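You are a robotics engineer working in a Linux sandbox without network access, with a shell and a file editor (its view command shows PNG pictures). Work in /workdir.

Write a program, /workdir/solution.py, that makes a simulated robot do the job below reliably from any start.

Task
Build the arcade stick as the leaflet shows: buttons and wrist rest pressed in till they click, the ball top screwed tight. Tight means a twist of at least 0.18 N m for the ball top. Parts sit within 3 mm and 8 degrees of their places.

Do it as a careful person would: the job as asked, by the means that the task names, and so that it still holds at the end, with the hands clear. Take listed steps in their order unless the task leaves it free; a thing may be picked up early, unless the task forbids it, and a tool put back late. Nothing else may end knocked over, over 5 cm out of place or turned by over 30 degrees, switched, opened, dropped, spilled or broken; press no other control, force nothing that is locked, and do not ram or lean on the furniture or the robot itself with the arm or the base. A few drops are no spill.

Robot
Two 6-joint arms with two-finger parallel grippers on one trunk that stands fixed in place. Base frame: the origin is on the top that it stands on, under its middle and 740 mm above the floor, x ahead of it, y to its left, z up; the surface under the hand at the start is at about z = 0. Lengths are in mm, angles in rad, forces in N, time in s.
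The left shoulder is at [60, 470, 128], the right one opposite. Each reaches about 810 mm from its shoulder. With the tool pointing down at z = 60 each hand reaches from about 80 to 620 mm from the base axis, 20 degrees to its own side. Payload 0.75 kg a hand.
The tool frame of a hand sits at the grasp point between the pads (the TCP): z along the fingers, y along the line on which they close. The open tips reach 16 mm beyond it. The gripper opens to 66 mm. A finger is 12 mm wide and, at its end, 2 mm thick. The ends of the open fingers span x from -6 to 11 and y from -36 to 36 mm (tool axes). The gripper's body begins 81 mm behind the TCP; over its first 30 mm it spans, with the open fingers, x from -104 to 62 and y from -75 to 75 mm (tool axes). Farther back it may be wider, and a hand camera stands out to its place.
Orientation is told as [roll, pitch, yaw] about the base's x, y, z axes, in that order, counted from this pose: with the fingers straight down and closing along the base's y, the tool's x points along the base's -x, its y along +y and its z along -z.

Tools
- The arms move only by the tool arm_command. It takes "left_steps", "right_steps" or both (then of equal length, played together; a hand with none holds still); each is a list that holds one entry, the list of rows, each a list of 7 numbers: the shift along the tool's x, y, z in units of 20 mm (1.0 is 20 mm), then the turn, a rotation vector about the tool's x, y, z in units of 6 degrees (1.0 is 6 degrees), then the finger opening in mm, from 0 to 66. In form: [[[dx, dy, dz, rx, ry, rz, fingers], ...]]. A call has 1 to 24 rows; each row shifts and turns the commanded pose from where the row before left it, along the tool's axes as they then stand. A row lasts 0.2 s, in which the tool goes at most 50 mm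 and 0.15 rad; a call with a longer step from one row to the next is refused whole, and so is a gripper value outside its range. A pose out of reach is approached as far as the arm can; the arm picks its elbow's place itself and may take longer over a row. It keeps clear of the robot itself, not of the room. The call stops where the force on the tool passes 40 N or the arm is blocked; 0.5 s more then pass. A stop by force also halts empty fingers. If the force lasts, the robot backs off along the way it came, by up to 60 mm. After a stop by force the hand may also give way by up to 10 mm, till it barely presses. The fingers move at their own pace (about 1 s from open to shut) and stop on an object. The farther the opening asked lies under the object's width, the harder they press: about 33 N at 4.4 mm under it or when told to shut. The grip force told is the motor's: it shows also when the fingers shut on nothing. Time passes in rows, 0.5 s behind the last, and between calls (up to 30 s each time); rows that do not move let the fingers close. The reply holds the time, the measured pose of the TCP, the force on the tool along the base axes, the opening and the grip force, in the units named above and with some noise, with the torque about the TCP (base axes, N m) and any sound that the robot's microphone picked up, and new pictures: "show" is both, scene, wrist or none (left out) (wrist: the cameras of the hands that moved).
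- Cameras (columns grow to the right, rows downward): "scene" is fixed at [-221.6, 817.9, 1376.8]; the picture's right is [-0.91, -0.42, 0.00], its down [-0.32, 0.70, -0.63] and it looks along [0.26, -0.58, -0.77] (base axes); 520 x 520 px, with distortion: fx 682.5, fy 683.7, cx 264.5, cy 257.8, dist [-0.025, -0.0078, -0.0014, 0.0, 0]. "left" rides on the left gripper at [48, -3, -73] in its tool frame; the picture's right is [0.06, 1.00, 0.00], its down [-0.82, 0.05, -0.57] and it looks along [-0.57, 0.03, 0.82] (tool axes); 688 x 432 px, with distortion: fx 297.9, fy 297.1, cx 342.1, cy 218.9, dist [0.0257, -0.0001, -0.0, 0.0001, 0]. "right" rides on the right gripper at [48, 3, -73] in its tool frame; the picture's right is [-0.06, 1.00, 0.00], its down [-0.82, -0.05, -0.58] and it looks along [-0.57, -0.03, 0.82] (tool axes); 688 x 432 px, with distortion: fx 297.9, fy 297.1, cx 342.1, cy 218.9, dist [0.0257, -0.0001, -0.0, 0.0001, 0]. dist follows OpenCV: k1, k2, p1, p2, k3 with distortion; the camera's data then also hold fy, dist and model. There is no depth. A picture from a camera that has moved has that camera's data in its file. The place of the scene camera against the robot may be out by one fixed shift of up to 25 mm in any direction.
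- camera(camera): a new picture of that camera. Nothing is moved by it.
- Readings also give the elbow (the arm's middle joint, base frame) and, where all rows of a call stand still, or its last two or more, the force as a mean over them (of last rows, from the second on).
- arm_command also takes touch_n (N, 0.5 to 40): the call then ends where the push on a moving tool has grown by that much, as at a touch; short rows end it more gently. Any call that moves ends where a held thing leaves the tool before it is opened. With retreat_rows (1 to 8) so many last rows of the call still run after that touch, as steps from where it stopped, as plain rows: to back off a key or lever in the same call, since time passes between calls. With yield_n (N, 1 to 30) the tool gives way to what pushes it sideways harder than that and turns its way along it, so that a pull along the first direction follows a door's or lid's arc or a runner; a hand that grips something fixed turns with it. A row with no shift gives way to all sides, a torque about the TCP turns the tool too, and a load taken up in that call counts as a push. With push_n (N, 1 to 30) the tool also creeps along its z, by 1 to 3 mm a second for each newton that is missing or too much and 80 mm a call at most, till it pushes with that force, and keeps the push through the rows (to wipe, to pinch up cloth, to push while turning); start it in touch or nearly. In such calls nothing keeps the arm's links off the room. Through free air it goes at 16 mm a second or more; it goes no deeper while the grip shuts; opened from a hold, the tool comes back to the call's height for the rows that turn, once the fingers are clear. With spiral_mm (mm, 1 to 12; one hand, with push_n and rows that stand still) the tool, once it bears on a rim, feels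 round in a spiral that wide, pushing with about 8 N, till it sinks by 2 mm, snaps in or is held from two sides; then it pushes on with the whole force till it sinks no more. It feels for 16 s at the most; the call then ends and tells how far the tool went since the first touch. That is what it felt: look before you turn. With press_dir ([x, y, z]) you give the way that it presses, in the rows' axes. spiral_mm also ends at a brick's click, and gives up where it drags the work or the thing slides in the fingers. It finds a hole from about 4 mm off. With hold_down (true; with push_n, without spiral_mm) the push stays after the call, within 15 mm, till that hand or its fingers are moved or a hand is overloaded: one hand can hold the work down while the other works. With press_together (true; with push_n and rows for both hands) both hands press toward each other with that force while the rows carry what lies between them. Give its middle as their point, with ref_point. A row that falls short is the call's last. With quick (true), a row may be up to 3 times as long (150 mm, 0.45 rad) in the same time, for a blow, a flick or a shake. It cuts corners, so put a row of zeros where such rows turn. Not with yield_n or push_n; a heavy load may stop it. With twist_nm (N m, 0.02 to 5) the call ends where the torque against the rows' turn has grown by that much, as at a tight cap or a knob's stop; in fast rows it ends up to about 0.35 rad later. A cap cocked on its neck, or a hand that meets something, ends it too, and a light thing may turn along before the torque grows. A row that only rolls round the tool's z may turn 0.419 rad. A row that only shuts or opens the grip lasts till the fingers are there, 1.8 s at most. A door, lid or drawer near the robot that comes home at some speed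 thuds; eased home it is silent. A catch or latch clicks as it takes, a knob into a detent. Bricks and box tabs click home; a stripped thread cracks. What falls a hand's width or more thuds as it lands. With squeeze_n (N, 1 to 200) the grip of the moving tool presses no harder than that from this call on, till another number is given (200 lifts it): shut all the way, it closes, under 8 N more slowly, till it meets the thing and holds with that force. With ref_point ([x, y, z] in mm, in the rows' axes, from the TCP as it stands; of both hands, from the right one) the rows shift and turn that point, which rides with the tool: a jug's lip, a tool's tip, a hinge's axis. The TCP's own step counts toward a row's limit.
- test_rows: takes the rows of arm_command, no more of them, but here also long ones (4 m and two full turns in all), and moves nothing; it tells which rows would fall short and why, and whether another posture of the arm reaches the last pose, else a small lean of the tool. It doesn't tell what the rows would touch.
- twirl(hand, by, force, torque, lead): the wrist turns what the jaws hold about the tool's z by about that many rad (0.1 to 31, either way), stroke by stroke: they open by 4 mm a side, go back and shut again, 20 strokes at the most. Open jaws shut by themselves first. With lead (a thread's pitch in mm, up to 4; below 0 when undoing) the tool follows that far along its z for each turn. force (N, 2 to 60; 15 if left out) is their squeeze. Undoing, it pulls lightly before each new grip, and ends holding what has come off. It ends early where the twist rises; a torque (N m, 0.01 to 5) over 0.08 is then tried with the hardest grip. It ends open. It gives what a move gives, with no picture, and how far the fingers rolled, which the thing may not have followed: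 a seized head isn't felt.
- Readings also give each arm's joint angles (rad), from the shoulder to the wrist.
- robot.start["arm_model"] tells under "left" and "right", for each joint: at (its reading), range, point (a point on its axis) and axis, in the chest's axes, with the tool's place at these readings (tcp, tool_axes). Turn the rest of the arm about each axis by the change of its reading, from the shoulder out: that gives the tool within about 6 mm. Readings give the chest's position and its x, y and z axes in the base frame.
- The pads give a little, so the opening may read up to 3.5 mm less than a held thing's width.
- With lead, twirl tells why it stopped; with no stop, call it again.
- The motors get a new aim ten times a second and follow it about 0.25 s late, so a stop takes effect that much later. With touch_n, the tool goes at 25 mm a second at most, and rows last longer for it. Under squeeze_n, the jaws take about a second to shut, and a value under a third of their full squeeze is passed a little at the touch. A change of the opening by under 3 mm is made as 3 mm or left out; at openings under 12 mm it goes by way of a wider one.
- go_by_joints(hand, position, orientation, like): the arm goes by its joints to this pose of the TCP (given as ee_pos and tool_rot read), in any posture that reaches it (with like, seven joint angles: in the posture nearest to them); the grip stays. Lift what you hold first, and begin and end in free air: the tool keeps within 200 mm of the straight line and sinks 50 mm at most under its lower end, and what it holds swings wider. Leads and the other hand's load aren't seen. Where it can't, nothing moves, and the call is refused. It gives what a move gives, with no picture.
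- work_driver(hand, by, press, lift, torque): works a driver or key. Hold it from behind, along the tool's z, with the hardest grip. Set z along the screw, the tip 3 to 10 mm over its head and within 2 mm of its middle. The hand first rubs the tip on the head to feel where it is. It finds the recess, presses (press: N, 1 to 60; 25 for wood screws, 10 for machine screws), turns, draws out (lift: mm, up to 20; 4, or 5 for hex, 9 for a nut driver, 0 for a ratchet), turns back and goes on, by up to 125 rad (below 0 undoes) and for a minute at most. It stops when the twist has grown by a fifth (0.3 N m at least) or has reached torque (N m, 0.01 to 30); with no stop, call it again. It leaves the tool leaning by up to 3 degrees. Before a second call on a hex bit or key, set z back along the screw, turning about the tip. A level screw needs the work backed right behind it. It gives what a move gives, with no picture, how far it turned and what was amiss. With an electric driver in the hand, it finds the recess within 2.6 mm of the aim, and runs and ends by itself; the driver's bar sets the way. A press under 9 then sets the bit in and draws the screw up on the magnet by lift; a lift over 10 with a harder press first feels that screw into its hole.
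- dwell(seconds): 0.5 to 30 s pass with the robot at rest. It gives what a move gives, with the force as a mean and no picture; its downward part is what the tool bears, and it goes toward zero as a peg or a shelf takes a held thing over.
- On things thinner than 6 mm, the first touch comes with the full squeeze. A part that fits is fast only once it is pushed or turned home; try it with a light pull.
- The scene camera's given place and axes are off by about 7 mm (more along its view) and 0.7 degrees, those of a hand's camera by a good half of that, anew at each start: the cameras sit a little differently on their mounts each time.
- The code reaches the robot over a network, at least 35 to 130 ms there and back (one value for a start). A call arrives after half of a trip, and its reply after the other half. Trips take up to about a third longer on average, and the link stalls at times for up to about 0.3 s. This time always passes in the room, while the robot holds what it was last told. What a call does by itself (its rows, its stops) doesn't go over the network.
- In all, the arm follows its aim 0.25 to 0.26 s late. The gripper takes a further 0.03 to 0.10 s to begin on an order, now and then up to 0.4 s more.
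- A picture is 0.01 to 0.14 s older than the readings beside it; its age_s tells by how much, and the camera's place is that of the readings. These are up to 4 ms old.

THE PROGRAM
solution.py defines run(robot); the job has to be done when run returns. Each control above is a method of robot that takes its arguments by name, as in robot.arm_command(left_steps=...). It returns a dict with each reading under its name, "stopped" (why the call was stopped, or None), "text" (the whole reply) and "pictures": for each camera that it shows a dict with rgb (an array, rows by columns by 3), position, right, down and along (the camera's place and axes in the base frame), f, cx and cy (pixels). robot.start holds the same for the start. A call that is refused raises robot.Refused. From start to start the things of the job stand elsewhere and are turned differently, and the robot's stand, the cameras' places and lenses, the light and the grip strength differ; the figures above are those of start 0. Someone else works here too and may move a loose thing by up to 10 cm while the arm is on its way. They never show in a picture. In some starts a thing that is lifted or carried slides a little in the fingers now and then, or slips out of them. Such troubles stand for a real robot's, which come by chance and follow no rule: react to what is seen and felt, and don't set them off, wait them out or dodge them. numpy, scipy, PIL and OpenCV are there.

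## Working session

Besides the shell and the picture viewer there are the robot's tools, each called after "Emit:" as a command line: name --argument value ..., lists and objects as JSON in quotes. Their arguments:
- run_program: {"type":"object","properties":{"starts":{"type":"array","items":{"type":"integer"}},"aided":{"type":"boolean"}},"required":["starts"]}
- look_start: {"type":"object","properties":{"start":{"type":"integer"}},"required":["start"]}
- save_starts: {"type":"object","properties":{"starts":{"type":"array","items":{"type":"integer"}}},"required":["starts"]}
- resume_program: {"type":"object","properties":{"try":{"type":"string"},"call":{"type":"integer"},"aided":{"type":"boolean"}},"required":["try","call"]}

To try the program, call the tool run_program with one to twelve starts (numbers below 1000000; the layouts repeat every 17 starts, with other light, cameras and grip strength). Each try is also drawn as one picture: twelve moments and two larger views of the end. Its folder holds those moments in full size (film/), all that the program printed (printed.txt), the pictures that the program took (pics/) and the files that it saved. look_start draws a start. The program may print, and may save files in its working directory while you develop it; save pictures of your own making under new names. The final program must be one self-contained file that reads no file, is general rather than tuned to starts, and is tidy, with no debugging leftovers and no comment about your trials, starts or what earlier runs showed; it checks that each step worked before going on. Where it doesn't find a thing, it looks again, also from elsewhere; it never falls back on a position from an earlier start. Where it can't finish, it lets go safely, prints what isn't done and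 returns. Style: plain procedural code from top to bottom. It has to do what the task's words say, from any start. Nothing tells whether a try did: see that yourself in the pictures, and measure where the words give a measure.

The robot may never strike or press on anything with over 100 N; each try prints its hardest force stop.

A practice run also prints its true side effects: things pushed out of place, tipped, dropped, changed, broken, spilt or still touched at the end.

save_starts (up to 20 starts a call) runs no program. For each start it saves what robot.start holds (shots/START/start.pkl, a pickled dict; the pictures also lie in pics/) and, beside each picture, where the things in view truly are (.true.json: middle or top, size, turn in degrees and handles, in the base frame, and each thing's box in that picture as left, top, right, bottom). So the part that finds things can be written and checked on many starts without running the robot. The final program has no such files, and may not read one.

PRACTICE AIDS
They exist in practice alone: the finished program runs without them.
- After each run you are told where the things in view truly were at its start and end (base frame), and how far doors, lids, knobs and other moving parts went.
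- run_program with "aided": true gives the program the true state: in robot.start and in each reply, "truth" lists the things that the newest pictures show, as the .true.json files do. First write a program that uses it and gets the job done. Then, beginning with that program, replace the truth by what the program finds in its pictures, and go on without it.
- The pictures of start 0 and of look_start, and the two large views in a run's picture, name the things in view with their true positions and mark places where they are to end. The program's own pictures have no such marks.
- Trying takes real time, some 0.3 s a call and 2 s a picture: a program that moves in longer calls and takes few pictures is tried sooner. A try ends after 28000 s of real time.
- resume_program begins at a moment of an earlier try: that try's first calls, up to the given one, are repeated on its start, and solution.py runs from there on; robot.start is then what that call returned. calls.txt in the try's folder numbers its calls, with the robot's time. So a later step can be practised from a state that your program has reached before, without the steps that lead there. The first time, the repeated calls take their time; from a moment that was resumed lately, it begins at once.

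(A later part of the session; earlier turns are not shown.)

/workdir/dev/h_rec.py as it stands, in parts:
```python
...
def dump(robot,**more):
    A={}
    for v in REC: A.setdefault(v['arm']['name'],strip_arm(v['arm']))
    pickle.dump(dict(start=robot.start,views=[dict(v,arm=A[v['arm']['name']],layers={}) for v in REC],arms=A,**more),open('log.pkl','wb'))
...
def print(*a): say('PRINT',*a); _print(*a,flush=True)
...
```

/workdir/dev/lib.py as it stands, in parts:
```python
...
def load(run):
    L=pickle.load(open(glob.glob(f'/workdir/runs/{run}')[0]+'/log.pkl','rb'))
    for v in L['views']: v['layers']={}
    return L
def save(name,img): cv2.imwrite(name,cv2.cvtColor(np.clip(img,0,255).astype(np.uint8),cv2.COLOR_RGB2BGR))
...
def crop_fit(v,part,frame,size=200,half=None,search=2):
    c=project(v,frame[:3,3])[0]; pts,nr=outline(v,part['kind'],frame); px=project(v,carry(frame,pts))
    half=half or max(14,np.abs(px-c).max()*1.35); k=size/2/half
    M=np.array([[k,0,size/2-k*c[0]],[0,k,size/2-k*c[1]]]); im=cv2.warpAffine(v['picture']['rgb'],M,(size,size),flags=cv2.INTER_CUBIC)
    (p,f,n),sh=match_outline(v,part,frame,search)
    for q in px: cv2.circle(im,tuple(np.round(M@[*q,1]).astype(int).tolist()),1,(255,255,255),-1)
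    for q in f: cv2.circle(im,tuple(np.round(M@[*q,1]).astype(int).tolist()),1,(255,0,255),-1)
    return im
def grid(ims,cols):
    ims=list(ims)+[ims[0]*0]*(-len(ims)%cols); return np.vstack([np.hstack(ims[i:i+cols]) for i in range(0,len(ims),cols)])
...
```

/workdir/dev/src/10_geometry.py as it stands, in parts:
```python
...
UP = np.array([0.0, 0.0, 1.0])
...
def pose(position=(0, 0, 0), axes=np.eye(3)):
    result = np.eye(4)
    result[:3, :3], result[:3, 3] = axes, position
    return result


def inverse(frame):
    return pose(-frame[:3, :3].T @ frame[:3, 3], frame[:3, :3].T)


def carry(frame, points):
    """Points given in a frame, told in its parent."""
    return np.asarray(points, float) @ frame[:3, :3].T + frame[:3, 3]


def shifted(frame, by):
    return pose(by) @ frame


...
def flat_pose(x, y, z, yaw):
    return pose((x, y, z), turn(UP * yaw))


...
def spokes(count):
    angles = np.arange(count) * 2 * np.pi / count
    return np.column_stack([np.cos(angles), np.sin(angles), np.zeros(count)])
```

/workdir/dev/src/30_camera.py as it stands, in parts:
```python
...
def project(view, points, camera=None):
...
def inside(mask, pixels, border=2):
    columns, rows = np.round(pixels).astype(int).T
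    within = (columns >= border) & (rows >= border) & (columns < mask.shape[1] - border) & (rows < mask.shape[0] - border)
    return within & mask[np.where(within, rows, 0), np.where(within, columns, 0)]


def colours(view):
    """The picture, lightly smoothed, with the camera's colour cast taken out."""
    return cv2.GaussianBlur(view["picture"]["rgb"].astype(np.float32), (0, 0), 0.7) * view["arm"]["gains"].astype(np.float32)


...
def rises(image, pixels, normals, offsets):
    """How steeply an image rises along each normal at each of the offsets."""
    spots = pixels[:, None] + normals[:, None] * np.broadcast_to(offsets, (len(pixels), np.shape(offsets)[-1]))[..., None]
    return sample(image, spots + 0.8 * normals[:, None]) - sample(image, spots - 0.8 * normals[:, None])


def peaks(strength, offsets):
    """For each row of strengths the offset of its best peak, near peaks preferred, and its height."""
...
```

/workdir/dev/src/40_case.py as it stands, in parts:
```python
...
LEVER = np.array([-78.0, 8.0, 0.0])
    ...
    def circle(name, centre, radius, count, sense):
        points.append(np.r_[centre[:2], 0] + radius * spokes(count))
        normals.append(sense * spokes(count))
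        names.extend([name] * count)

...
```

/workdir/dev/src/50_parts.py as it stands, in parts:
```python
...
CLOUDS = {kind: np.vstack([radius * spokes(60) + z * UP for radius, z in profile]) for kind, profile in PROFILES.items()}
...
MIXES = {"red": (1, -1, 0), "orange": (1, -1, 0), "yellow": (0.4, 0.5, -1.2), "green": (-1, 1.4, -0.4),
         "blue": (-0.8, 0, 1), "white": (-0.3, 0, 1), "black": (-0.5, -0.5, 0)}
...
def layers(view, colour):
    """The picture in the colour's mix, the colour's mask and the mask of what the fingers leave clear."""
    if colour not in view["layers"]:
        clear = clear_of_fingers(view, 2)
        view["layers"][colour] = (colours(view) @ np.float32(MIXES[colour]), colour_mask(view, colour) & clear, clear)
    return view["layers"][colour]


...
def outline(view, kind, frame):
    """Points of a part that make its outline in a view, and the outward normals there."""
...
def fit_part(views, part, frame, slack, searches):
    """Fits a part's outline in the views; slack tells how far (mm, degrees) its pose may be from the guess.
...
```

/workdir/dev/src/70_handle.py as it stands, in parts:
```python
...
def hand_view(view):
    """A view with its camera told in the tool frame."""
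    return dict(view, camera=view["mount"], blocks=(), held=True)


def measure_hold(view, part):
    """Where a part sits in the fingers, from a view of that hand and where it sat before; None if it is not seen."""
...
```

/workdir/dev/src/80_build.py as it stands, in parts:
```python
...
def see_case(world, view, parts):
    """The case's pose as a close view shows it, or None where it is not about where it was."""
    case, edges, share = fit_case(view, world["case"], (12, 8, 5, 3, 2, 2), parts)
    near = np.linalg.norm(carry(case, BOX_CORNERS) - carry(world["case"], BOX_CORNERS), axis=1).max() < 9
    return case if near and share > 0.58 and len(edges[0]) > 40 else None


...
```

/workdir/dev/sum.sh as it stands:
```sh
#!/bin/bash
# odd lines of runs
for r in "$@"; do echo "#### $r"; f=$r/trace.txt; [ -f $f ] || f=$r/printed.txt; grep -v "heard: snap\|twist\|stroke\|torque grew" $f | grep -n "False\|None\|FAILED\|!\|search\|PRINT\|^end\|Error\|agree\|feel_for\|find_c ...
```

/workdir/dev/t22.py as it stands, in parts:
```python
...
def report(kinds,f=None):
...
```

```bash
cd /workdir; N=22 dev/sum.sh runs/041_*
```

```text
#### runs/041_start144
4: 41/v17 pick False w65.9 None
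19: 76/v21 pick False w65.9 None
114: 361/v46 see_case None
117: 373/v47 lower False [-0.2  0.3  2.5  0.1 -0.2 -0.2] F[-1.4 -1.6 10.1]
124:== 9 sleeve call 390 t593 None
126: 411/v57 search [ 437.4 -208.5    6.4]z[0.99, 0.11, 0.0]
130: 422/v59 measure_hold None
155:PRINT The dust disc slipped out of the fingers.
158: 502/v66 is_seated False
160: 504/v67 is_seated False
162: 506/v68 is_seated False
164: 508/v69 is_seated False
165: 508/v69 make_fast False
168: 532/v80 search [ 210.3 -128.3   52.3]z[0.0, 0.0, 1.0]
174: 558/v82 lower False [-0.5  1.8 26.7  0.4 -0.1 -0. ] F[-0.9 -0.7 11.6]
175:   ! 559 arm_command stopped in row 2 (right hand): it sank and bears again, or is held from two sides; the commanded pose is now the measured one
176: 559/v82 feel_for_seat [ 215.5 -155.9   67.1] F[-0.4  0.4  8.3] w36.1 the right tool went since the first touch: [0.4, -3.9, -26.4] stopped in row 2 (right hand): it 
181:== 11 ball top call 564 t847 None
185: 627/v110 search [ 383.7 -399.2   15.5]z[0.0, 0.0, 1.0]
198: 659/v116 lower False [-0.3 -0.4  5.9 -0.1  0.1  0.1] F[-2.1 -2.9 11.9]
204:PRINT The arcade stick is built.
205:end 741 1170.7 607
#### runs/041_start147
70: 258/v34 is_seated False
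103: 346/v42 install False
112: 378/v45 lower False [ 0.4  0.   1.8  0.1 -0.1  0.2] F[0.4 0.9 8.2]
154: 497/v58 lower False [-0.3  0.   5.4  0.2 -0.2 -0. ] F[-0.5 -0.1 12.7]
160:PRINT The arcade stick is built.
161:end 589 861.1 437
#### runs/041_start148
45: 180/v29 look_closely None
46: 180/v29 pick False w66.1 None
48: 184/v31 search [387.3  47.9  12.4]z[0.0, 0.0, 1.0]
54: 207/v33 lower False [-0.3  0.6 14.6  0.1 -0.3  0.1] F[ 1.5 -3.2  7.5]
55:   ! 208 arm_command stopped in row 2 (right hand): it sank and bears again, or is held from two sides; the commanded pose is now the measured one
56: 208/v33 feel_for_seat [ 227.7 -194.2   68.2] F[-0.1 -3.7  9.3] w31.5 the right tool went since the first touch: [0.8, -0.6, -7.6] stopped in row 2 (right hand): it sa
116: 380/v48 lower False [-0.3  0.4  2.8  0.1  0.1  0.1] F[ 0.5 -0.9 13.1]
158: 497/v61 lower False [ 0.4 -0.1  8.8  0.2 -0.1 -0.1] F[-0.7 -2.2 15.2]
159: 508/v61 lower False [-0.  -0.1  9.  -0.  -0.2 -0.1] F[-1.2 -2.2  7.6]
160: 517/v61 lower False [-1.  -0.1  8.9 -0.  -0.1  0.2] F[-2.5 -3.9  6.4]
161: 526/v61 lower False [ 0.1 -0.4 11.5  0.  -0.1 -0.2] F[-1.1 -1.9 11. ]
162: 532/v61 lower False [ 0.6 -0.3 11.6 -0.1 -0.1 -0.1] F[-0.2 -2.   4.6]
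163: 542/v61 lower False [ 1.2  0.2  8.9  0.3 -0.2  0.1] F[1.9 3.6 6. ]
164: 551/v61 lower False [ 0.5  0.9  8.9  0.3 -0.2  0.2] F[1.9 5.4 5.7]
165: 557/v61 lower False [-0.9  0.5  9.1  0.1  0.   0.3] F[-0.9  2.1  8.7]
166: 559/v61 install False
180: 587/v68 measure_hold None
181: 587/v68 install False
182: 588/v69 measure_hold None
184: 593/v69 lower False [-0.5 -0.   1.2  0.1  0.4 -0.1] F[-2.2 -0.7 10.8]
197: 629/v75 lower False [-0.7 -0.4  4.1 -0.1  0.1  0. ] F[-1.7 -1.9  8.9]
203:PRINT The arcade stick is built.
#### runs/041_start151
76: 279/v36 is_seated False
111: 378/v45 lower False [-0.1  1.8  2.5  0.3 -0.1  0.2] F[ 0.  -0.1 12.3]
120: 395/v46 travel FAILED right [ 211.3 -285.    75.8]z[0.0, 0.0, -1.0]
132: 437/v51 look_closely None
133: 437/v51 pick False w66.0 None
135: 441/v53 search [ 314.6 -348.3   28.3]z[0.0, 0.0, 1.0]
141: 466/v55 lower False [ 0.1  0.2 26.6  0.1 -0.1 -0. ] F[-0.5 -0.5  6.5]
142:   ! 467 arm_command stopped in row 2 (right hand): it sank and bears again, or is held from two sides; the commanded pose is now the measured one
143: 467/v55 feel_for_seat [311.2 -88.3  65.8] F[-0.3 -0.6  5.2] w35.6 the right tool went since the first touch: [0.8, 1.3, -23.3] stopped in row 2 (right hand): it sank
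161: 502/v62 lower False [ 0.   0.1  9.5  0.1 -0.3  0. ] F[-2.7 -3.4  6.2]
162: 510/v62 lower False [-0.2  0.2  9.6  0.   0.1 -0.1] F[ 0.   0.2 10.9]
163: 517/v62 lower False [-1.3  0.3  9.5  0.   0.1  0.2] F[-2.7 -3.8 12. ]
164: 528/v62 lower False [-0.4 -0.8  9.4 -0.1  0.1 -0.2] F[-4.5 -4.9 11.3]
165: 538/v62 lower False [ 0.8 -0.4  9.7  0.  -0.   0. ] F[-0.9 -1.4 13. ]
166: 544/v62 lower False [ 1.   0.5  9.6  0.1 -0.1  0.2] F[1.6 1.4 8. ]
167: 553/v62 lower False [-0.1  1.5  9.7  0.4 -0.1  0.3] F[ 1.2  3.9 12.4]
168: 559/v62 lower False [ 0.7  0.8 13.7  0.1 -0.  -0.1] F[ 0.2 -0.8 10.5]
169: 561/v62 install False
172: 566/v63 lower False [-0.5 -0.6  1.7 -0.2  0.1 -0.2] F[ 0.6  0.1 11.2]
185: 602/v69 lower False [ 0.1  0.2  5.1  0.3 -0.   0.3] F[-0.8  0.  13.6]
191:PRINT The arcade stick is built.
192:end 691 1037.5 537
```

```bash
cd /workdir; sed -n '/^== 11/,$p' runs/041_start148/trace.txt | grep -v "twist\|stroke" | cut -c1-150 | head -58; sed -n '/^== 11/,$p' runs/041_start151/trace.txt | grep -v "twist\|stroke\|lower False" | cut -c1-150 | head -34;  cat > /tmp/a.py <<'E'
exec(open('dev/lib.py').read())
for r,vs in (('041_start148',range(55,76)),('041_start151',range(56,70))):
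    L=load(r)
    for i in vs:
        v=L['views'][i]; T={t['name']:t for t in v['truth'] or []}
        b=T.get('ball top'); s=T.get('lever sleeve')
        print(i,v['by'],v['arm']['name'],v['tool'][:3,3],b and (b['centre'],b['tilt'],b['yaw']),s and s['centre'])
E
python3 /tmp/a.py
```

```text
== 11 ball top call 467 t645 [ 436.4 -303.5   14.8]z[0.0, 0.0, 1.0]
 467/v55 plan_grasp right [ 0.  0. 45.] 54.82
 469/v56 find_hole 0.00 None
 469/v56 look_closely [ 436.7 -303.4   14.6]z[0.0, 0.0, 1.0]
 475/v56 pick True w33.1 [0.7 0.  6.7]z[-0.0, -0.0, -1.0]
 478/v57 measure_hold [ 1.6 -0.   6.2]z[-0.0, -0.0, -1.0]
 478/v57 find_hole 0.00 None
 480/v58 find_hole 1.469075 [ 0.4  0.7 -0.5]
 482/v59 find_hole 1.6045871 [ 0.4  0.7 -0.5]
 485/v60 find_hole 1.4350853 [ 0.4  0.7 -0.6]
 486/v60 inspect_ball True [ 1.6 -0.   6.2]z[0.02, -0.01, -1.0]
 488/v61 measure_hold [-0.7 -0.1 10.7]z[0.02, -0.01, -1.0]
 488/v61 see_case [-0.  -0.2  0.4] [0.1 0.2 0.1]
 497/v61 lower False [ 0.4 -0.1  8.8  0.2 -0.1 -0.1] F[-0.7 -2.2 15.2]
 508/v61 lower False [-0.  -0.1  9.  -0.  -0.2 -0.1] F[-1.2 -2.2  7.6]
 517/v61 lower False [-1.  -0.1  8.9 -0.  -0.1  0.2] F[-2.5 -3.9  6.4]
 526/v61 lower False [ 0.1 -0.4 11.5  0.  -0.1 -0.2] F[-1.1 -1.9 11. ]
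 532/v61 lower False [ 0.6 -0.3 11.6 -0.1 -0.1 -0.1] F[-0.2 -2.   4.6]
 542/v61 lower False [ 1.2  0.2  8.9  0.3 -0.2  0.1] F[1.9 3.6 6. ]
 551/v61 lower False [ 0.5  0.9  8.9  0.3 -0.2  0.2] F[1.9 5.4 5.7]
 557/v61 lower False [-0.9  0.5  9.1  0.1  0.   0.3] F[-0.9  2.1  8.7]
 559/v61 install False
 560/v62 measure_hold [-1.1 -0.1 14.5]z[0.02, -0.01, -1.0]
 560/v62 plan_setting [ 401.2 -264.3   30.8]z[-0.01, -0.02, -1.0]
 564/v62 lower True [-0.9 -1.   0.2 -0.1  0.3  0. ] F[ 0.2 -0.7  1.4]
 567/v62 plan_grasp right [ 0.  0. 30.] 54.86
 569/v63 find_hole 0.00 None
 569/v63 look_closely [ 400.8 -265.2   14.8]z[0.0, 0.0, 1.0]
 574/v63 pick True w32.7 [-1.7  0.   4.9]z[0.0, -0.0, -1.0]
 577/v64 measure_hold [-1.1 -0.   6.2]z[0.0, -0.0, -1.0]
 577/v64 find_hole 0.00 None
 579/v65 find_hole 1.4740527 [ 0.4  0.8 -0.5]
 581/v66 find_hole 1.6342297 [ 0.5  0.7 -0.6]
 584/v67 find_hole 1.429641 [ 0.3  0.7 -0.6]
 585/v67 inspect_ball True [-1.1 -0.   6.2]z[0.09, -0.01, -1.0]
 587/v68 measure_hold None
 587/v68 install False
 588/v69 measure_hold None
 588/v69 plan_setting [ 401.4 -264.2   22.6]z[-0.07, -0.06, -1.0]
 593/v69 lower False [-0.5 -0.   1.2  0.1  0.4 -0.1] F[-2.2 -0.7 10.8]
 596/v69 plan_grasp right [ 0.  0. 30.] 54.88
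 598/v70 find_hole 0.00 None
 598/v70 look_closely [ 402.3 -263.9   14.7]z[0.01, -0.0, 1.0]
 604/v70 pick True w32.7 [-0.3  0.   5.4]z[-0.0, -0.0, -1.0]
 607/v71 measure_hold [-0.1  0.   4.8]z[-0.0, -0.0, -1.0]
 607/v71 find_hole 0.00 None
 609/v72 find_hole 1.6389928 [ 0.4  0.7 -0.5]
 611/v73 find_hole 1.5378444 [ 0.4  0.7 -0.5]
 614/v74 find_hole 1.5058227 [ 0.4  0.7 -0.6]
 615/v74 inspect_ball True [-0.1  0.   4.8]z[0.0, -0.0, -1.0]
 617/v75 measure_hold [-1.1 -0.   8.5]z[0.0, -0.0, -1.0]
 617/v75 see_case [-0.3 -0.8  0.2] [ 0.2  0.3 -0. ]
 629/v75 lower False [-0.7 -0.4  4.1 -0.1  0.1  0. ] F[-1.7 -1.9  8.9]
 633/v75 install True
 635/v76 see_case [-0.2 -1.1 -0.1] [ 0.2  0.3 -0. ]
 635/v76 is_seated True
   ! 693 arm_command stopped in row 3 (right hand): the torque grew by the amount asked; the commanded pose is now the measured one
 702/v84 screw_home True
== 11 ball top call 472 t668 [ 362.2 -413.3   14.7]z[0.0, 0.0, 1.0]
 472/v56 plan_grasp right [ 0.  0. 75.] 54.82
 474/v57 find_hole 0.00 None
 474/v57 look_closely [ 362.2 -412.2   15. ]z[0.0, 0.0, 1.0]
 480/v57 pick True w32.5 [-0.6  0.   5.3]z[0.0, 0.0, -1.0]
 483/v58 measure_hold [-0.5  0.   5.1]z[0.0, 0.0, -1.0]
 483/v58 find_hole 0.00 None
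 485/v59 find_hole 1.4370048 [ 0.4  0.7 -0.6]
 487/v60 find_hole 1.3864987 [ 0.4  0.7 -0.5]
 490/v61 find_hole 1.5261905 [ 0.4  0.7 -0.5]
 491/v61 inspect_ball True [-0.5  0.   5.1]z[-0.0, -0.0, -1.0]
 493/v62 measure_hold [-0.6 -0.   5.4]z[-0.0, -0.0, -1.0]
 493/v62 see_case [0.3 0.2 0.2] [0.1 0.4 0.1]
 561/v62 install False
 562/v63 measure_hold [-1.1 -0.   9.4]z[-0.0, -0.0, -1.0]
 562/v63 plan_setting [138.   22.9  25.7]z[0.0, 0.0, -1.0]
 569/v63 plan_grasp right [ 0.  0. 15.] 54.87
 571/v64 find_hole 0.00 None
 571/v64 look_closely [138.2  23.5  16.2]z[0.0, 0.0, 1.0]
 580/v64 pick True w32.5 [-1.3  0.   6.2]z[0.0, -0.0, -1.0]
 583/v65 measure_hold [-1.  -0.1  4.9]z[0.0, -0.0, -1.0]
 583/v65 find_hole 0.00 None
 585/v66 find_hole 1.4985433 [ 0.4  0.7 -0.5]
 587/v67 find_hole 1.5860515 [ 0.4  0.7 -0.5]
 590/v68 find_hole 1.5913091 [ 0.4  0.7 -0.5]
 591/v68 inspect_ball True [-1.  -0.1  4.9]z[-0.0, -0.0, -1.0]
 593/v69 measure_hold [-0.9 -0.2  4.8]z[-0.0, -0.0, -1.0]
 593/v69 see_case [-0.7 -0.   0.1] [0.2 0.4 0.5]
 606/v69 install True
 608/v70 see_case [-0.9 -0.2 -0. ] [0.2 0.4 0.4]
 608/v70 is_seated True
   ! 675 arm_command stopped in row 3 (right hand): the torque grew by the amount asked; the commanded pose is now the measured one
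 685/v78 screw_home True
 685/v78 make_fast True
55 make_fast right [253.3 -60.3 129.5] ([433.0, -305.0, 16.0], 0, 174.0) [248.0, -63.0, 63.0]
56 look_closely right [ 437.  -301.6   76.1] ([433.0, -305.0, 16.0], 0, 174.0) [248.0, -63.0, 63.0]
57 inspect_ball right [327.3  -3.2 269.4] ([328.0, 1.0, 266.0], 58, 170.0) [248.0, -63.0, 63.0]
58 inspect_ball left [372.4  91.  250.6] ([330.0, 5.0, 257.0], 58, 171.0) [248.0, -63.0, 63.0]
59 inspect_ball left [372.4  91.  250.6] ([333.0, 6.0, 254.0], 58, 75.0) [248.0, -63.0, 63.0]
60 inspect_ball left [372.4  91.  250.6] ([333.0, 7.0, 252.0], 55, -48.0) [248.0, -63.0, 63.0]
61 line_up right [253.3 -62.7 124.9] ([252.0, -63.0, 114.0], 2, 168.0) [248.0, -63.0, 63.0]
62 set_down right [251.3 -64.2 154.9] ([249.0, -65.0, 141.0], 0, -24.0) [248.0, -64.0, 63.0]
63 look_closely right [ 402.  -264.6   71.3] ([398.0, -267.0, 16.0], 0, 153.0) [248.0, -64.0, 63.0]
64 inspect_ball right [329.1  -2.3 267. ] ([331.0, 4.0, 265.0], 62, 167.0) [248.0, -64.0, 63.0]
65 inspect_ball left [371.8  90.  250.8] ([332.0, 8.0, 257.0], 61, 168.0) [248.0, -64.0, 63.0]
66 inspect_ball left [371.8  90.  250.8] ([332.0, 3.0, 254.0], 56, 76.0) [248.0, -64.0, 63.0]
67 inspect_ball left [371.8  90.  250.8] ([330.0, 6.0, 256.0], 54, -46.0) [248.0, -64.0, 63.0]
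68 line_up right [249.8 -62.1 122.9] ([249.0, -62.0, 114.0], 2, 153.0) [248.0, -64.0, 63.0]
69 set_down right [249.8 -62.1 122.9] ([249.0, -62.0, 114.0], 2, 153.0) [248.0, -64.0, 63.0]
70 look_closely right [ 401.3 -263.5   68.8] ([399.0, -265.0, 16.0], 0, 152.0) [248.0, -64.0, 63.0]
71 inspect_ball right [327.7  -2.8 270.1] ([329.0, 1.0, 268.0], 58, 169.0) [248.0, -64.0, 63.0]
72 inspect_ball left [373.6  90.4 250.6] ([330.0, 5.0, 260.0], 58, 169.0) [248.0, -64.0, 63.0]
73 inspect_ball left [373.6  90.4 250.6] ([331.0, 3.0, 256.0], 57, 75.0) [248.0, -64.0, 63.0]
74 inspect_ball left [373.6  90.4 250.6] ([331.0, 4.0, 256.0], 57, -49.0) [248.0, -64.0, 63.0]
75 line_up right [250.6 -61.8 122.2] ([249.0, -62.0, 116.0], 4, 168.0) [248.0, -64.0, 63.0]
56 make_fast right [313.7 -85.7 139. ] ([368.0, -411.0, 16.0], 0, -115.0) [313.0, -90.0, 63.0]
57 look_closely right [ 363.4 -413.5   66.8] ([368.0, -411.0, 16.0], 0, -115.0) [313.0, -90.0, 63.0]
58 inspect_ball right [330.2  -1.8 256. ] ([335.0, 5.0, 255.0], 57, -138.0) [313.0, -90.0, 63.0]
59 inspect_ball left [366.2  80.6 254.5] ([335.0, 6.0, 258.0], 58, -139.0) [313.0, -90.0, 63.0]
60 inspect_ball left [366.2  80.6 254.5] ([333.0, 6.0, 258.0], 57, 130.0) [313.0, -90.0, 63.0]
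61 inspect_ball left [366.2  80.6 254.5] ([334.0, 6.0, 257.0], 57, -22.0) [313.0, -90.0, 63.0]
62 line_up right [307.4 -92.  123.4] ([311.0, -91.0, 118.0], 0, -130.0) [313.0, -90.0, 63.0]
63 set_down right [307.4 -93.2 148.1] ([310.0, -93.0, 139.0], 2, 16.0) [311.0, -90.0, 63.0]
64 look_closely right [138.   26.1  75.2] ([142.0, 23.0, 16.0], 0, -102.0) [311.0, -90.0, 63.0]
65 inspect_ball right [332.   -0.9 256.1] ([336.0, 4.0, 255.0], 56, -46.0) [311.0, -90.0, 63.0]
66 inspect_ball left [368.   81.8 253.8] ([335.0, 6.0, 258.0], 58, -45.0) [311.0, -90.0, 63.0]
67 inspect_ball left [368.   81.8 253.8] ([333.0, 2.0, 256.0], 58, 173.0) [311.0, -90.0, 63.0]
68 inspect_ball left [368.   81.8 253.8] ([334.0, 7.0, 257.0], 57, 55.0) [311.0, -90.0, 63.0]
69 line_up right [309.5 -93.4 122.7] ([314.0, -92.0, 118.0], 0, -57.0) [311.0, -90.0, 63.0]
```

```bash
cd /workdir; sed -n 64,76p runs/041_start147/trace.txt | cut -c1-120; sed -n 72,82p runs/041_start151/trace.txt | cut -c1-120; cat > /tmp/a.py <<'E'
exec(open('dev/lib.py').read())
ims=[]
for r,i,k in (('041_start148',68,11),('041_start148',61,11),('041_start147',34,None),('041_start151',36,None),('041_start144',46,8),('041_start144',59,9)):
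    L=load(r); v=L['views'][i]
    im=v['picture']['rgb'].copy()
    if k is None:
        p=[p for p in v['parts'] if not p['built']][0]; print(p['name'],p['seat'],[ (t['centre'],t['tilt']) for t in v['truth'] if 'button' in t['name'] and t['centre'][2]>46])
        fr=v['case']@pose(p['seat'])
    else: p=v['parts'][k]; fr=v['tool']@p['hold']
    for q in project(v,carry(fr,outline(v,p['kind'],fr)[0])): cv2.circle(im,tuple(np.round(q).astype(int).tolist()),1,(255,255,255),-1)
    ims.append(im[20:400,120:570])
save('/tmp/a.png',grid(ims,3))
E
python3 /tmp/a.py
```

```text
 228/v31 press True
 228/v31 make_fast True
== 5 red arcade button call 228 t325 [444.9  14.1  12.1]z[0.0, 0.0, 1.0]
 228/v31 plan_grasp right [  0. -17.  60.] 53.00
 231/v32 look_closely [444.6  13.9  12.2]z[0.0, 0.0, 1.0]
 237/v32 pick True w31.4 [ 6.4  0.  13.6]z[-0.3, -0.0, -0.95]
 241/v33 measure_hold [ 6.4 -0.  13.7]z[-0.3, -0.0, -0.95]
 241/v33 see_case [0.1 0.6 0.6] [ 0.1  0.2 -0.2]
 254/v33 lower True [ 0.1 -0.2  9.3 -0.1  0.2  0. ] F[-0.3  0.2  0.4]
 256/v33 install True
 258/v34 see_case [0.2 0.6 0.4] [ 0.   0.3 -0.1]
 258/v34 is_seated False
 260/v35 see_case [0.4 0.4 0.6] [-0.1  0.3 -0.1]
== 5 red arcade button call 252 t371 [359.3  68.8  12.5]z[0.0, 0.0, 1.0]
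 252/v33 plan_grasp right [  0. -17.  60.] 53.00
 256/v34 look_closely [358.7  64.9  12.5]z[0.0, 0.0, 1.0]
 262/v34 pick True w31.6 [ 5.2  0.  14.1]z[-0.3, -0.0, -0.95]
 266/v35 measure_hold [ 4.9  0.  14.2]z[-0.3, -0.0, -0.95]
 266/v35 see_case [0.2 0.5 0.1] [ 0.3  0.4 -0. ]
 275/v35 lower True [-0.   0.1 10.1 -0.1  0.   0. ] F[0.1 1.1 1.1]
 277/v35 install True
 279/v36 see_case [0.2 0.3 0.1] [0.2 0.5 0. ]
 279/v36 is_seated False
 281/v37 see_case [0.3 0.4 0.1] [0.1 0.4 0. ]
red arcade button [ 14. -22.  -4.] [([288.0, -164.0, 47.0], 0)]
red arcade button [ 14. -22.  -4.] [([280.0, -182.0, 47.0], 0)]
```

View /tmp/a.png

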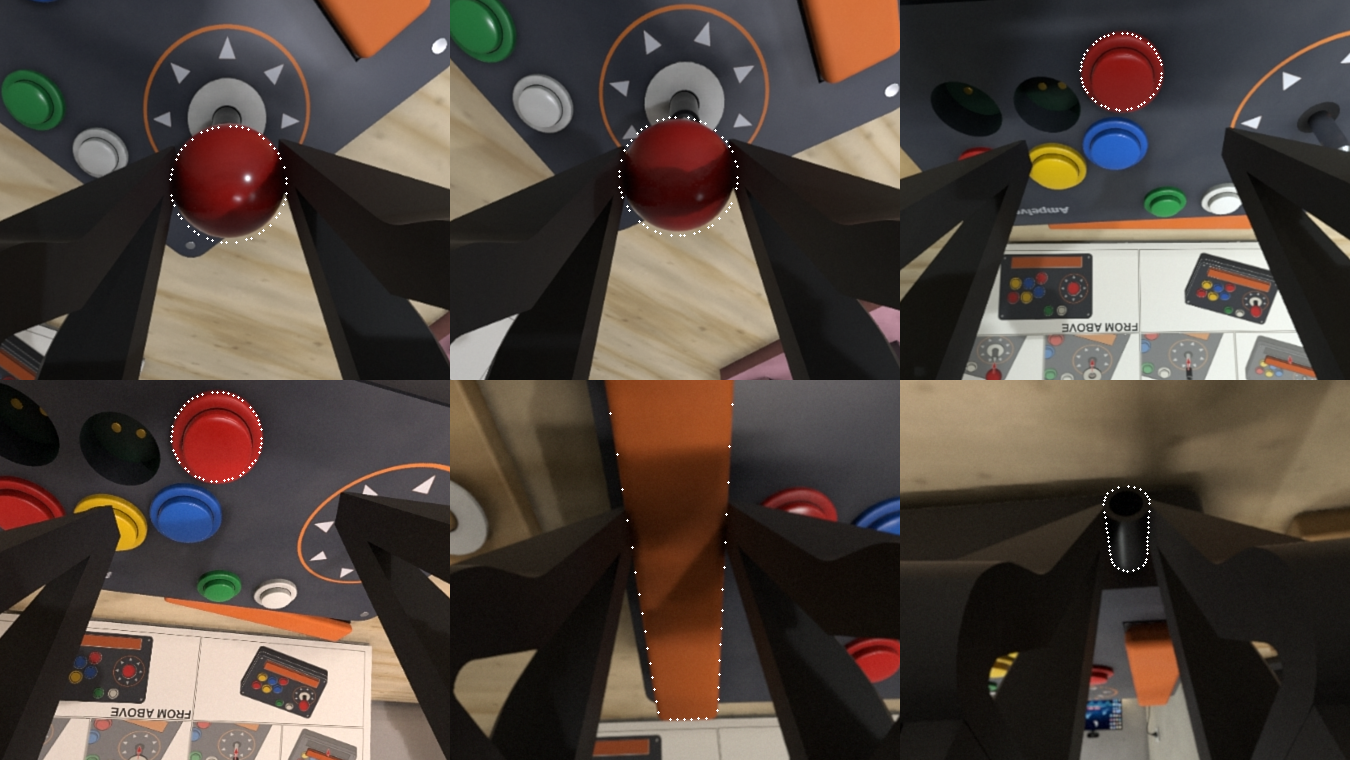

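```bash
cd /workdir; cat > /tmp/a.py <<'E'
exec(open('dev/lib.py').read())
ims=[]
for r,i in (('041_start147',34),('041_start151',36),('041_start147',35)):
    L=load(r); v=L['views'][i]; P=v['parts']; p=[p for p in P if not p['built']][0]
    W={'case':v['case'],'parts':P}
    case=see_case(W,v,[dict(o,built=True) if o is p else o for o in P]); v['blocks']=()
    seat=case@pose(p['seat'])
    fr,f=fit_part([v],p,seat,(3,3,1,0,0,0),(6,4,2.5)); print(f,(fr-seat)[:3,3]); ims.append(crop_fit(v,p,fr,330))
L=load('041_start148')
for i in (68,61,75):
    v=L['views'][i]; p=v['parts'][11]; b=None
    for shift in ((0, 0, 0), (0, 0, 4), (4, 0, 0), (-4, 0, 0)):
        fr,f=fit_part([hand_view(v)], p, shifted(p["hold"], shift), (5, 0.5, 1, 0, 0, 0), (12, 8, 5, 3, 2)); print(i,shift,fr[:3,3],f)
        if b is None or f[0,0]>b[0]: b=(f[0,0],fr)
    ims.append(crop_fit(hand_view(v),p,b[1],330))
save('/tmp/a.png',grid(ims,3))
E
python3 /tmp/a.py
```

```text
[[24 48]] [-0.7 -0.1  0.4]
[[24 48]] [-0.5 -0.   0.6]
[[42 48]] [-0.5 -0.1  0.6]
68 (0, 0, 0) [-0.7  0.   6.5] [[16 34]]
68 (0, 0, 4) [-1.9 -0.2  9.7] [[17 34]]
68 (4, 0, 0) [-0.6  0.   6.4] [[16 34]]
68 (-4, 0, 0) [-0.7  0.   6.5] [[16 34]]
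61 (0, 0, 0) [ 0.7 -0.   6.2] [[14 33]]
61 (0, 0, 4) [-0.7 -0.1 10.7] [[28 34]]
61 (4, 0, 0) [ 3.6 -0.   6.1] [[11 34]]
61 (-4, 0, 0) [ 0.7 -0.   6.3] [[14 33]]
75 (0, 0, 0) [ 0.2 -0.1  5.2] [[15 33]]
75 (0, 0, 4) [-1.1 -0.   8.5] [[19 33]]
75 (4, 0, 0) [ 0.2 -0.   5.1] [[15 33]]
75 (-4, 0, 0) [ 0.1 -0.1  5.2] [[15 33]]
```

View /tmp/a.png

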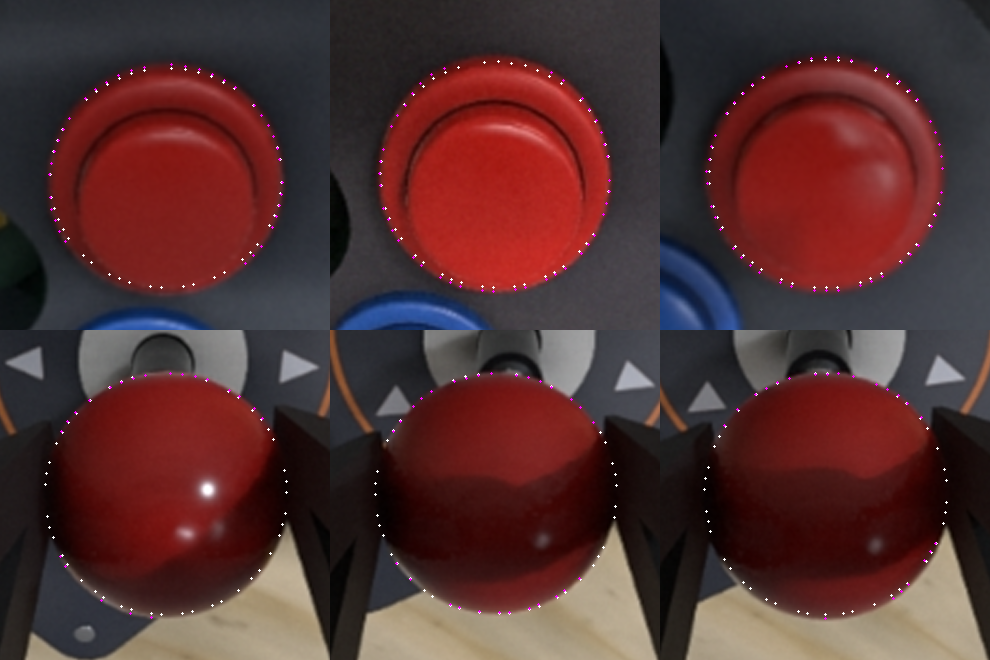

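```bash
cd /workdir; cat dev/t21.py dev/t22.py; ls -la dev/held.pkl; df -h /workdir | tail -1; du -sh runs
```

```text
# collect held views with true hold -> /workdir/dev/held.pkl
exec(open('/workdir/dev/lib.py').read())
rows=[]
for d in sorted(sum([glob.glob(f'runs/{p}*/log.pkl') for p in sys.argv[1:]],[])):
    r=d.split('/')[1]; L=load(r); V=L['views']
    for v in V:
        if v['by']!='line_up' or not v['truth']: continue
        i=[k for k,p in enumerate(v['parts']) if p['hold'] is not None][0]; part=v['parts'][i]
        if part['kind']=='wrist rest': continue
        hold=measure_hold(v,part)
        if hold is None: continue
        case=see_case(dict(case=v['case']),v,[dict(p,hold=hold) if p is part else p for p in v['parts']])
        if case is None: continue
        key={'arcade button':'arcade button','menu button':'menu button','sleeve':'sleeve','dust disc':'disc','ball top':'ball'}[part['kind']]
        est=v['tool']@hold; seat=carry(case,part['seat'])
        T=[t for t in v['truth'] if key in t['name'] and np.linalg.norm(t['centre']-est[:3,3])<16]
        later=[t for w in V[v['n']+1:v['n']+6] if w['parts'][i]['hold'] is None for t in w['truth'] if key in t['name'] and np.linalg.norm(t['centre']-seat)<14 and t['tilt']<3]
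        if not T or not later: continue
        ts=np.array(later[0]['centre']); ts[2]=CASE_TOP+part['seat'][2]
        true=carry(inverse(v['tool']),seat+np.array(T[0]['centre'])-ts)
        rows.append(dict(run=r,view={k:x for k,x in v.items() if k not in('parts','truth','layers')},part=part,true=true,tilt=T[0]['tilt']))
        v['layers']={}
pickle.dump(rows,open('/workdir/dev/held.pkl','wb')); print(len(rows))
exec(open('/workdir/dev/lib.py').read())
np.set_printoptions(precision=2)
R=pickle.load(open('/workdir/dev/held.pkl','rb'))
def report(kinds,f=None):
  for kind in kinds:
    a=[]
    for r in R:
        if r['part']['kind']!=kind or r['tilt']>1: continue
        v=dict(r['view'],layers={}); h=(f or measure_hold)(v,r['part'])
        if h is None: print('none',r['run']); continue
        T=v['tool'][:3,:3]; e=T@(h[:3,3]-r['true']); x=unit(T[:,0]*(1,1,0)); y=np.cross(x,UP); p=T@(r['part']['hold'][:3,3]-r['true'])
        tilt=np.degrees(lean_of(h)-lean_of(r['part']['hold']))
        a.append((np.degrees(lean_of(h)),e@x,e@y,e[2],tilt,p@x,p[2]))
    a=np.array(a)
    for lo,hi in((-40,-12),(-12,12),(12,40)):
        s=a[(a[:,0]>=lo)&(a[:,0]<hi)]
        if len(s): print(kind,len(s),'lean %.0f'%s[:,0].mean(),'xyz,tilt',s[:,1:5].mean(0),'sd',s[:,1:5].std(0),'prior xz',s[:,5:].mean(0),s[:,5:].std(0))
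-rw-r--r-- 1 agent agent 144717598 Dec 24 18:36 dev/held.pkl
/dev/vda        252G  6.9G   75G   9% /
5.2G	runs
```

```bash
cd /workdir; cat > dev/t23.py <<'E'
# collect held-ball views (line_up) with truth -> dev/ball.pkl
exec(open('/workdir/dev/lib.py').read())
rows=[]
for d in sorted(glob.glob('runs/0[34]*/log.pkl')):
    r=d.split('/')[1]
    if int(r[:3])<31: continue
    L=load(r); V=L['views']
    for v in V:
        if v['by']!='line_up' or not v['truth'] or v['parts'][11]['hold'] is None: continue
        part=v['parts'][11]; hold=measure_hold(v,part)
        case=see_case(dict(case=v['case']),v,[dict(p,hold=part['hold'] if hold is None else hold) if p is part else p for p in v['parts']])
        T={t['name']:t for t in v['truth']}
        if case is None or 'arcade stick case' not in T: continue
        c=T['arcade stick case']; near=[np.array(T[k]['centre'][:2]) for k in ('lever sleeve',) if k in T]
        lev=np.mean(near+[carry(flat_pose(*c['centre'][:2],50,np.radians(c['yaw'])),LEVER)[:2]],axis=0)
        true=carry(inverse(v['tool']),carry(case,LEVER)+np.array(T['ball top']['centre'])-np.r_[lev,50])
        rows.append(dict(run=r,view={k:x for k,x in v.items() if k not in('parts','truth','layers')},part=part,true=true,tilt=0))
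pickle.dump(rows,open('/workdir/dev/ball.pkl','wb')); print(len(rows))
E
python3 dev/t23.py; cat > /tmp/a.py <<'E'
exec(open('dev/lib.py').read())
R=pickle.load(open('dev/ball.pkl','rb'))
def show(f):
    E=[]
    for r in R:
        v=dict(r['view'],layers={}); fr,fit=f(v,r['part']); E.append(fr[:3,3]-r['true']); print(r['run'],r['true'],'err',E[-1],fit)
    print(np.mean(E,0).round(2).tolist(),np.std(E,0).round(2).tolist())
def old(v,p):
    h=measure_hold(v,p); return (p['hold'] if h is None else h),None
show(old)
def match_ball(view,part,frame,search):
    offsets, clear = np.arange(-search, search + 0.1, 0.5), layers(view, part["colour"])[2]
    points,normals=outline(view,part['kind'],frame); pixels=project(view,carry(frame,points))
    im=np.sqrt(colours(view))
    st=np.maximum(rises(im[...,1],pixels,normals,offsets),-rises(im[...,0]-im[...,1],pixels,normals,offsets))
    offset,height=peaks(st,offsets); found=pixels+normals*offset[:,None]
    shown = inside(clear, pixels + normals) & inside(clear, pixels - normals)
    good = shown & inside(clear, found + normals) & (height > 0.4)
    return (points[good], found[good], normals[good]), shown.sum()
match_outline=match_ball
def new(v,p):
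    best=None
    for shift in ((0, 0, 0), (0, 0, 4)):
        fr,f=fit_part([hand_view(v)], p, shifted(p["hold"], shift), (5, 0.5, 3, 0, 0, 0), (12, 8, 5, 3, 2))
        if best is None or f[0,0]>best[1][0]: best=(fr,f[0])
    return best
show(new)
E
python3 /tmp/a.py
```

```text
19
031_start102 [-0.9 -0.1  6.6] err [ 0.8 -0.1 -0.2] None
031_start111 [0.4 0.7 3.5] err [-0.4 -0.8  0.5] None
034_start108 [-0.1 -0.1  9.7] err [-0.4  0.   0. ] None
036_start120 [-0.1 -0.9  4.3] err [-0.   0.9  0.9] None
036_start132 [ 1.2 -1.5  4.9] err [-0.7  1.4  0.1] None
036_start133 [ 1.5 -0.5  4.1] err [-1.2  0.4  1.2] None
036_start135 [0.4 0.  5.6] err [-0.9 -0.1  0.4] None
039_start127 [-0.   0.1  5.9] err [-0.6 -0.3  0.3] None
040_start138 [2.2 0.3 7.1] err [-0.1 -0.2  0.2] None
040_start139 [0.8 0.6 6.4] err [-0.2 -0.7  0.3] None
040_start141 [-0.6 -0.1  6.1] err [ 0.4  0.1 -0. ] None
040_start143 [-0.2 -1.   6.1] err [-0.   0.9  0.5] None
041_start144 [-0.1  0.7  6.3] err [ 0.1 -0.8 -0.3] None
041_start147 [ 0.1 -0.5  5.3] err [-0.5  0.4  0.8] None
041_start148 [-0.4  0.3 10.5] err [-0.3 -0.4  0.3] None
041_start148 [-1.4  0.6  8.4] err [ 0.3 -0.7 -2.2] None
041_start148 [-0.2  0.8  6. ] err [-0.8 -0.8  2.5] None
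041_start151 [0.7 0.6 5.1] err [-1.3 -0.6  0.3] None
041_start151 [ 0.1 -0.2  4.5] err [-1.  -0.   0.3] None
[-0.36, -0.07, 0.3] [0.54, 0.62, 0.84]
031_start102 [-0.9 -0.1  6.6] err [-0.1 -0.1  1.8] [27 33]
031_start111 [0.4 0.7 3.5] err [-0.8 -0.9  2.1] [31 33]
034_start108 [-0.1 -0.1  9.7] err [-0.6 -0.1  1.5] [28 35]
036_start120 [-0.1 -0.9  4.3] err [-0.5  0.9  1.6] [28 33]
036_start132 [ 1.2 -1.5  4.9] err [-1.1  1.5  0.7] [32 34]
036_start133 [ 1.5 -0.5  4.1] err [-1.4  0.6  1.6] [27 32]
036_start135 [0.4 0.  5.6] err [-1.2  0.   0.9] [30 33]
039_start127 [-0.   0.1  5.9] err [-1.2 -0.1  2.1] [29 33]
040_start138 [2.2 0.3 7.1] err [-0.5 -0.3  1.3] [27 33]
040_start139 [0.8 0.6 6.4] err [-0.7 -0.7  1.5] [23 32]
040_start141 [-0.6 -0.1  6.1] err [-0.  -0.   1.1] [27 31]
040_start143 [-0.2 -1.   6.1] err [-0.4  1.   1.5] [27 34]
041_start144 [-0.1  0.7  6.3] err [-0.6 -0.7  1.8] [25 33]
041_start147 [ 0.1 -0.5  5.3] err [-1.   0.5  1.8] [27 31]
041_start148 [-0.4  0.3 10.5] err [-0.6 -0.3  0.8] [30 34]
041_start148 [-1.4  0.6  8.4] err [-0.6 -0.5  1.5] [29 34]
041_start148 [-0.2  0.8  6. ] err [-0.5 -0.8  1.4] [31 33]
041_start151 [0.7 0.6 5.1] err [-1.4 -0.6  0.6] [27 32]
041_start151 [ 0.1 -0.2  4.5] err [-1.1  0.1  0.6] [29 33]
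[-0.76, -0.04, 1.38] [0.41, 0.63, 0.47]
```

```bash
cd /workdir; cat > /tmp/a.py <<'E'
exec(open('dev/t22.py').read())
RB=pickle.load(open('dev/ball.pkl','rb'))
def show(sl):
    E=[];F=[]
    for r in RB:
        v=dict(r['view'],layers={}); p=r['part']; best=None
        for shift in ((0, 0, 0), (0, 0, 4)):
            fr,f=fit_part([hand_view(v)], p, shifted(p["hold"], shift), (5, 0.5, sl, 0, 0, 0), (12, 8, 5, 3, 2))
            if best is None or f[0,0]>best[1][0]: best=(fr,f[0])
        E.append(best[0][:3,3]-r['true']); F.append(best[1][0]/(best[1][1]+3))
    print(np.mean(E,0),np.std(E,0),'fit',np.min(F).round(2),np.mean(F).round(2))
R=[r for r in R if r['part']['colour']=='red' and r['part']['kind']!='ball top']
for a in (1,0.75,0.6,0.5):
    MIXES['red']=(a,-1,0)
    for B in (17.5,17.2):
        CLOUDS['ball top']=np.vstack([B*np.cos(t)*spokes(60)+max(B*np.sin(t),-16)*UP for t in np.radians(range(-85,90,10))])
        print(a,B,end=' '); show(2)
    report(['arcade button'])
E
python3 /tmp/a.py; cat dev/t_find.py
```

```text
1 17.5 [-0.42 -0.09  0.58] [0.54 0.62 0.99] fit 0.58 0.73
1 17.2 [ 0.36 -0.06 -0.82] [0.56 0.63 0.59] fit 0.59 0.73
arcade button 2 lean -18 xyz,tilt [-0.71  0.12 -0.17 -0.26] sd [0.23 0.62 0.18 0.44] prior xz [-0.23 -0.3 ] [0.21 0.32]
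arcade button 20 lean -2 xyz,tilt [-0.1  -0.1   0.24 -0.09] sd [0.44 0.42 0.34 0.51] prior xz [ 0.33 -0.22] [0.62 0.78]
arcade button 6 lean 24 xyz,tilt [-0.13 -0.3   0.46  0.1 ] sd [0.35 0.52 0.29 0.66] prior xz [-0.43 -0.54] [0.28 0.53]
0.75 17.5 [-0.73 -0.04  1.21] [0.5  0.62 0.63] fit 0.67 0.83
0.75 17.2 [ 0.14 -0.   -0.32] [0.47 0.63 0.4 ] fit 0.64 0.81
arcade button 2 lean -18 xyz,tilt [-0.82  0.1  -0.32 -0.31] sd [0.23 0.61 0.15 0.39] prior xz [-0.23 -0.3 ] [0.21 0.32]
arcade button 20 lean -2 xyz,tilt [-0.14 -0.1   0.14 -0.14] sd [0.46 0.42 0.38 0.56] prior xz [ 0.33 -0.22] [0.62 0.78]
arcade button 6 lean 24 xyz,tilt [-0.14 -0.29  0.25  0.08] sd [0.35 0.52 0.22 0.63] prior xz [-0.43 -0.54] [0.28 0.53]
0.6 17.5 [-0.8  -0.04  1.33] [0.43 0.64 0.47] fit 0.67 0.8
0.6 17.2 [ 0.08  0.   -0.19] [0.44 0.63 0.43] fit 0.69 0.78
arcade button 2 lean -18 xyz,tilt [-0.9   0.09 -0.43 -0.36] sd [0.22 0.6  0.13 0.34] prior xz [-0.23 -0.3 ] [0.21 0.32]
arcade button 20 lean -2 xyz,tilt [-0.28 -0.11 -0.07  0.1 ] sd [0.66 0.42 0.54 0.83] prior xz [ 0.33 -0.22] [0.62 0.78]
arcade button 6 lean 24 xyz,tilt [-0.16 -0.28  0.11  0.11] sd [0.34 0.51 0.2  0.65] prior xz [-0.43 -0.54] [0.28 0.53]
0.5 17.5 [-0.85 -0.01  1.44] [0.46 0.63 0.59] fit 0.67 0.79
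0.5 17.2 [ 0.1   0.01 -0.2 ] [0.44 0.63 0.45] fit 0.65 0.77
arcade button 2 lean -18 xyz,tilt [-0.94  0.09 -0.51 -0.42] sd [0.2  0.6  0.14 0.29] prior xz [-0.23 -0.3 ] [0.21 0.32]
arcade button 20 lean -1 xyz,tilt [-0.46 -0.11 -0.38  0.26] sd [0.74 0.42 0.74 1.05] prior xz [ 0.33 -0.22] [0.62 0.78]
arcade button 6 lean 25 xyz,tilt [-0.18 -0.27 -0.02  0.17] sd [0.33 0.51 0.2  0.68] prior xz [-0.43 -0.54] [0.28 0.53]
exec(open('/workdir/dev/lib.py').read())
for run in sys.argv[1:]:
    L=load(run); V=[v for v in L['views'] if v['by'] in('sweep','look_at_case')]; n=int(run.split('start')[1])
    T=json.load(open(f'/workdir/shots/{n%17}/pics/000_scene.true.json'))['things']
    for v in V: v['layers']={}
    parts=list_parts(); W={'case':L['case'],'parts':parts,'rest':parts[8],'clutter':map_clutter(V,L['case'])}
    c=[t for t in T if 'case' in t['name']][0]; sh=np.r_[L['case'][:2,3]-c['centre'][:2],0]
    t=time.time(); find_parts(W,V,parts); out=[]
    for p in parts:
        if p['frame'] is None: out.append(p['name']+' MISSING'); continue
        C=np.array([t_['centre'] for t_ in T if p['kind'] in t_['name']]); d=p['frame'][:3,3]-sh-C; d=d[np.linalg.norm(d,axis=1).argmin()]
        out.append(f"{p['name'][0]}{p['mark']:.2f}/{np.hypot(*d[:2]):.0f}/{d[2]:.0f}"+('' if p['frame'][2,2]>.9 else '*'))
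    print(n,f'{time.time()-t:.0f}s',' '.join(out),flush=True)
```

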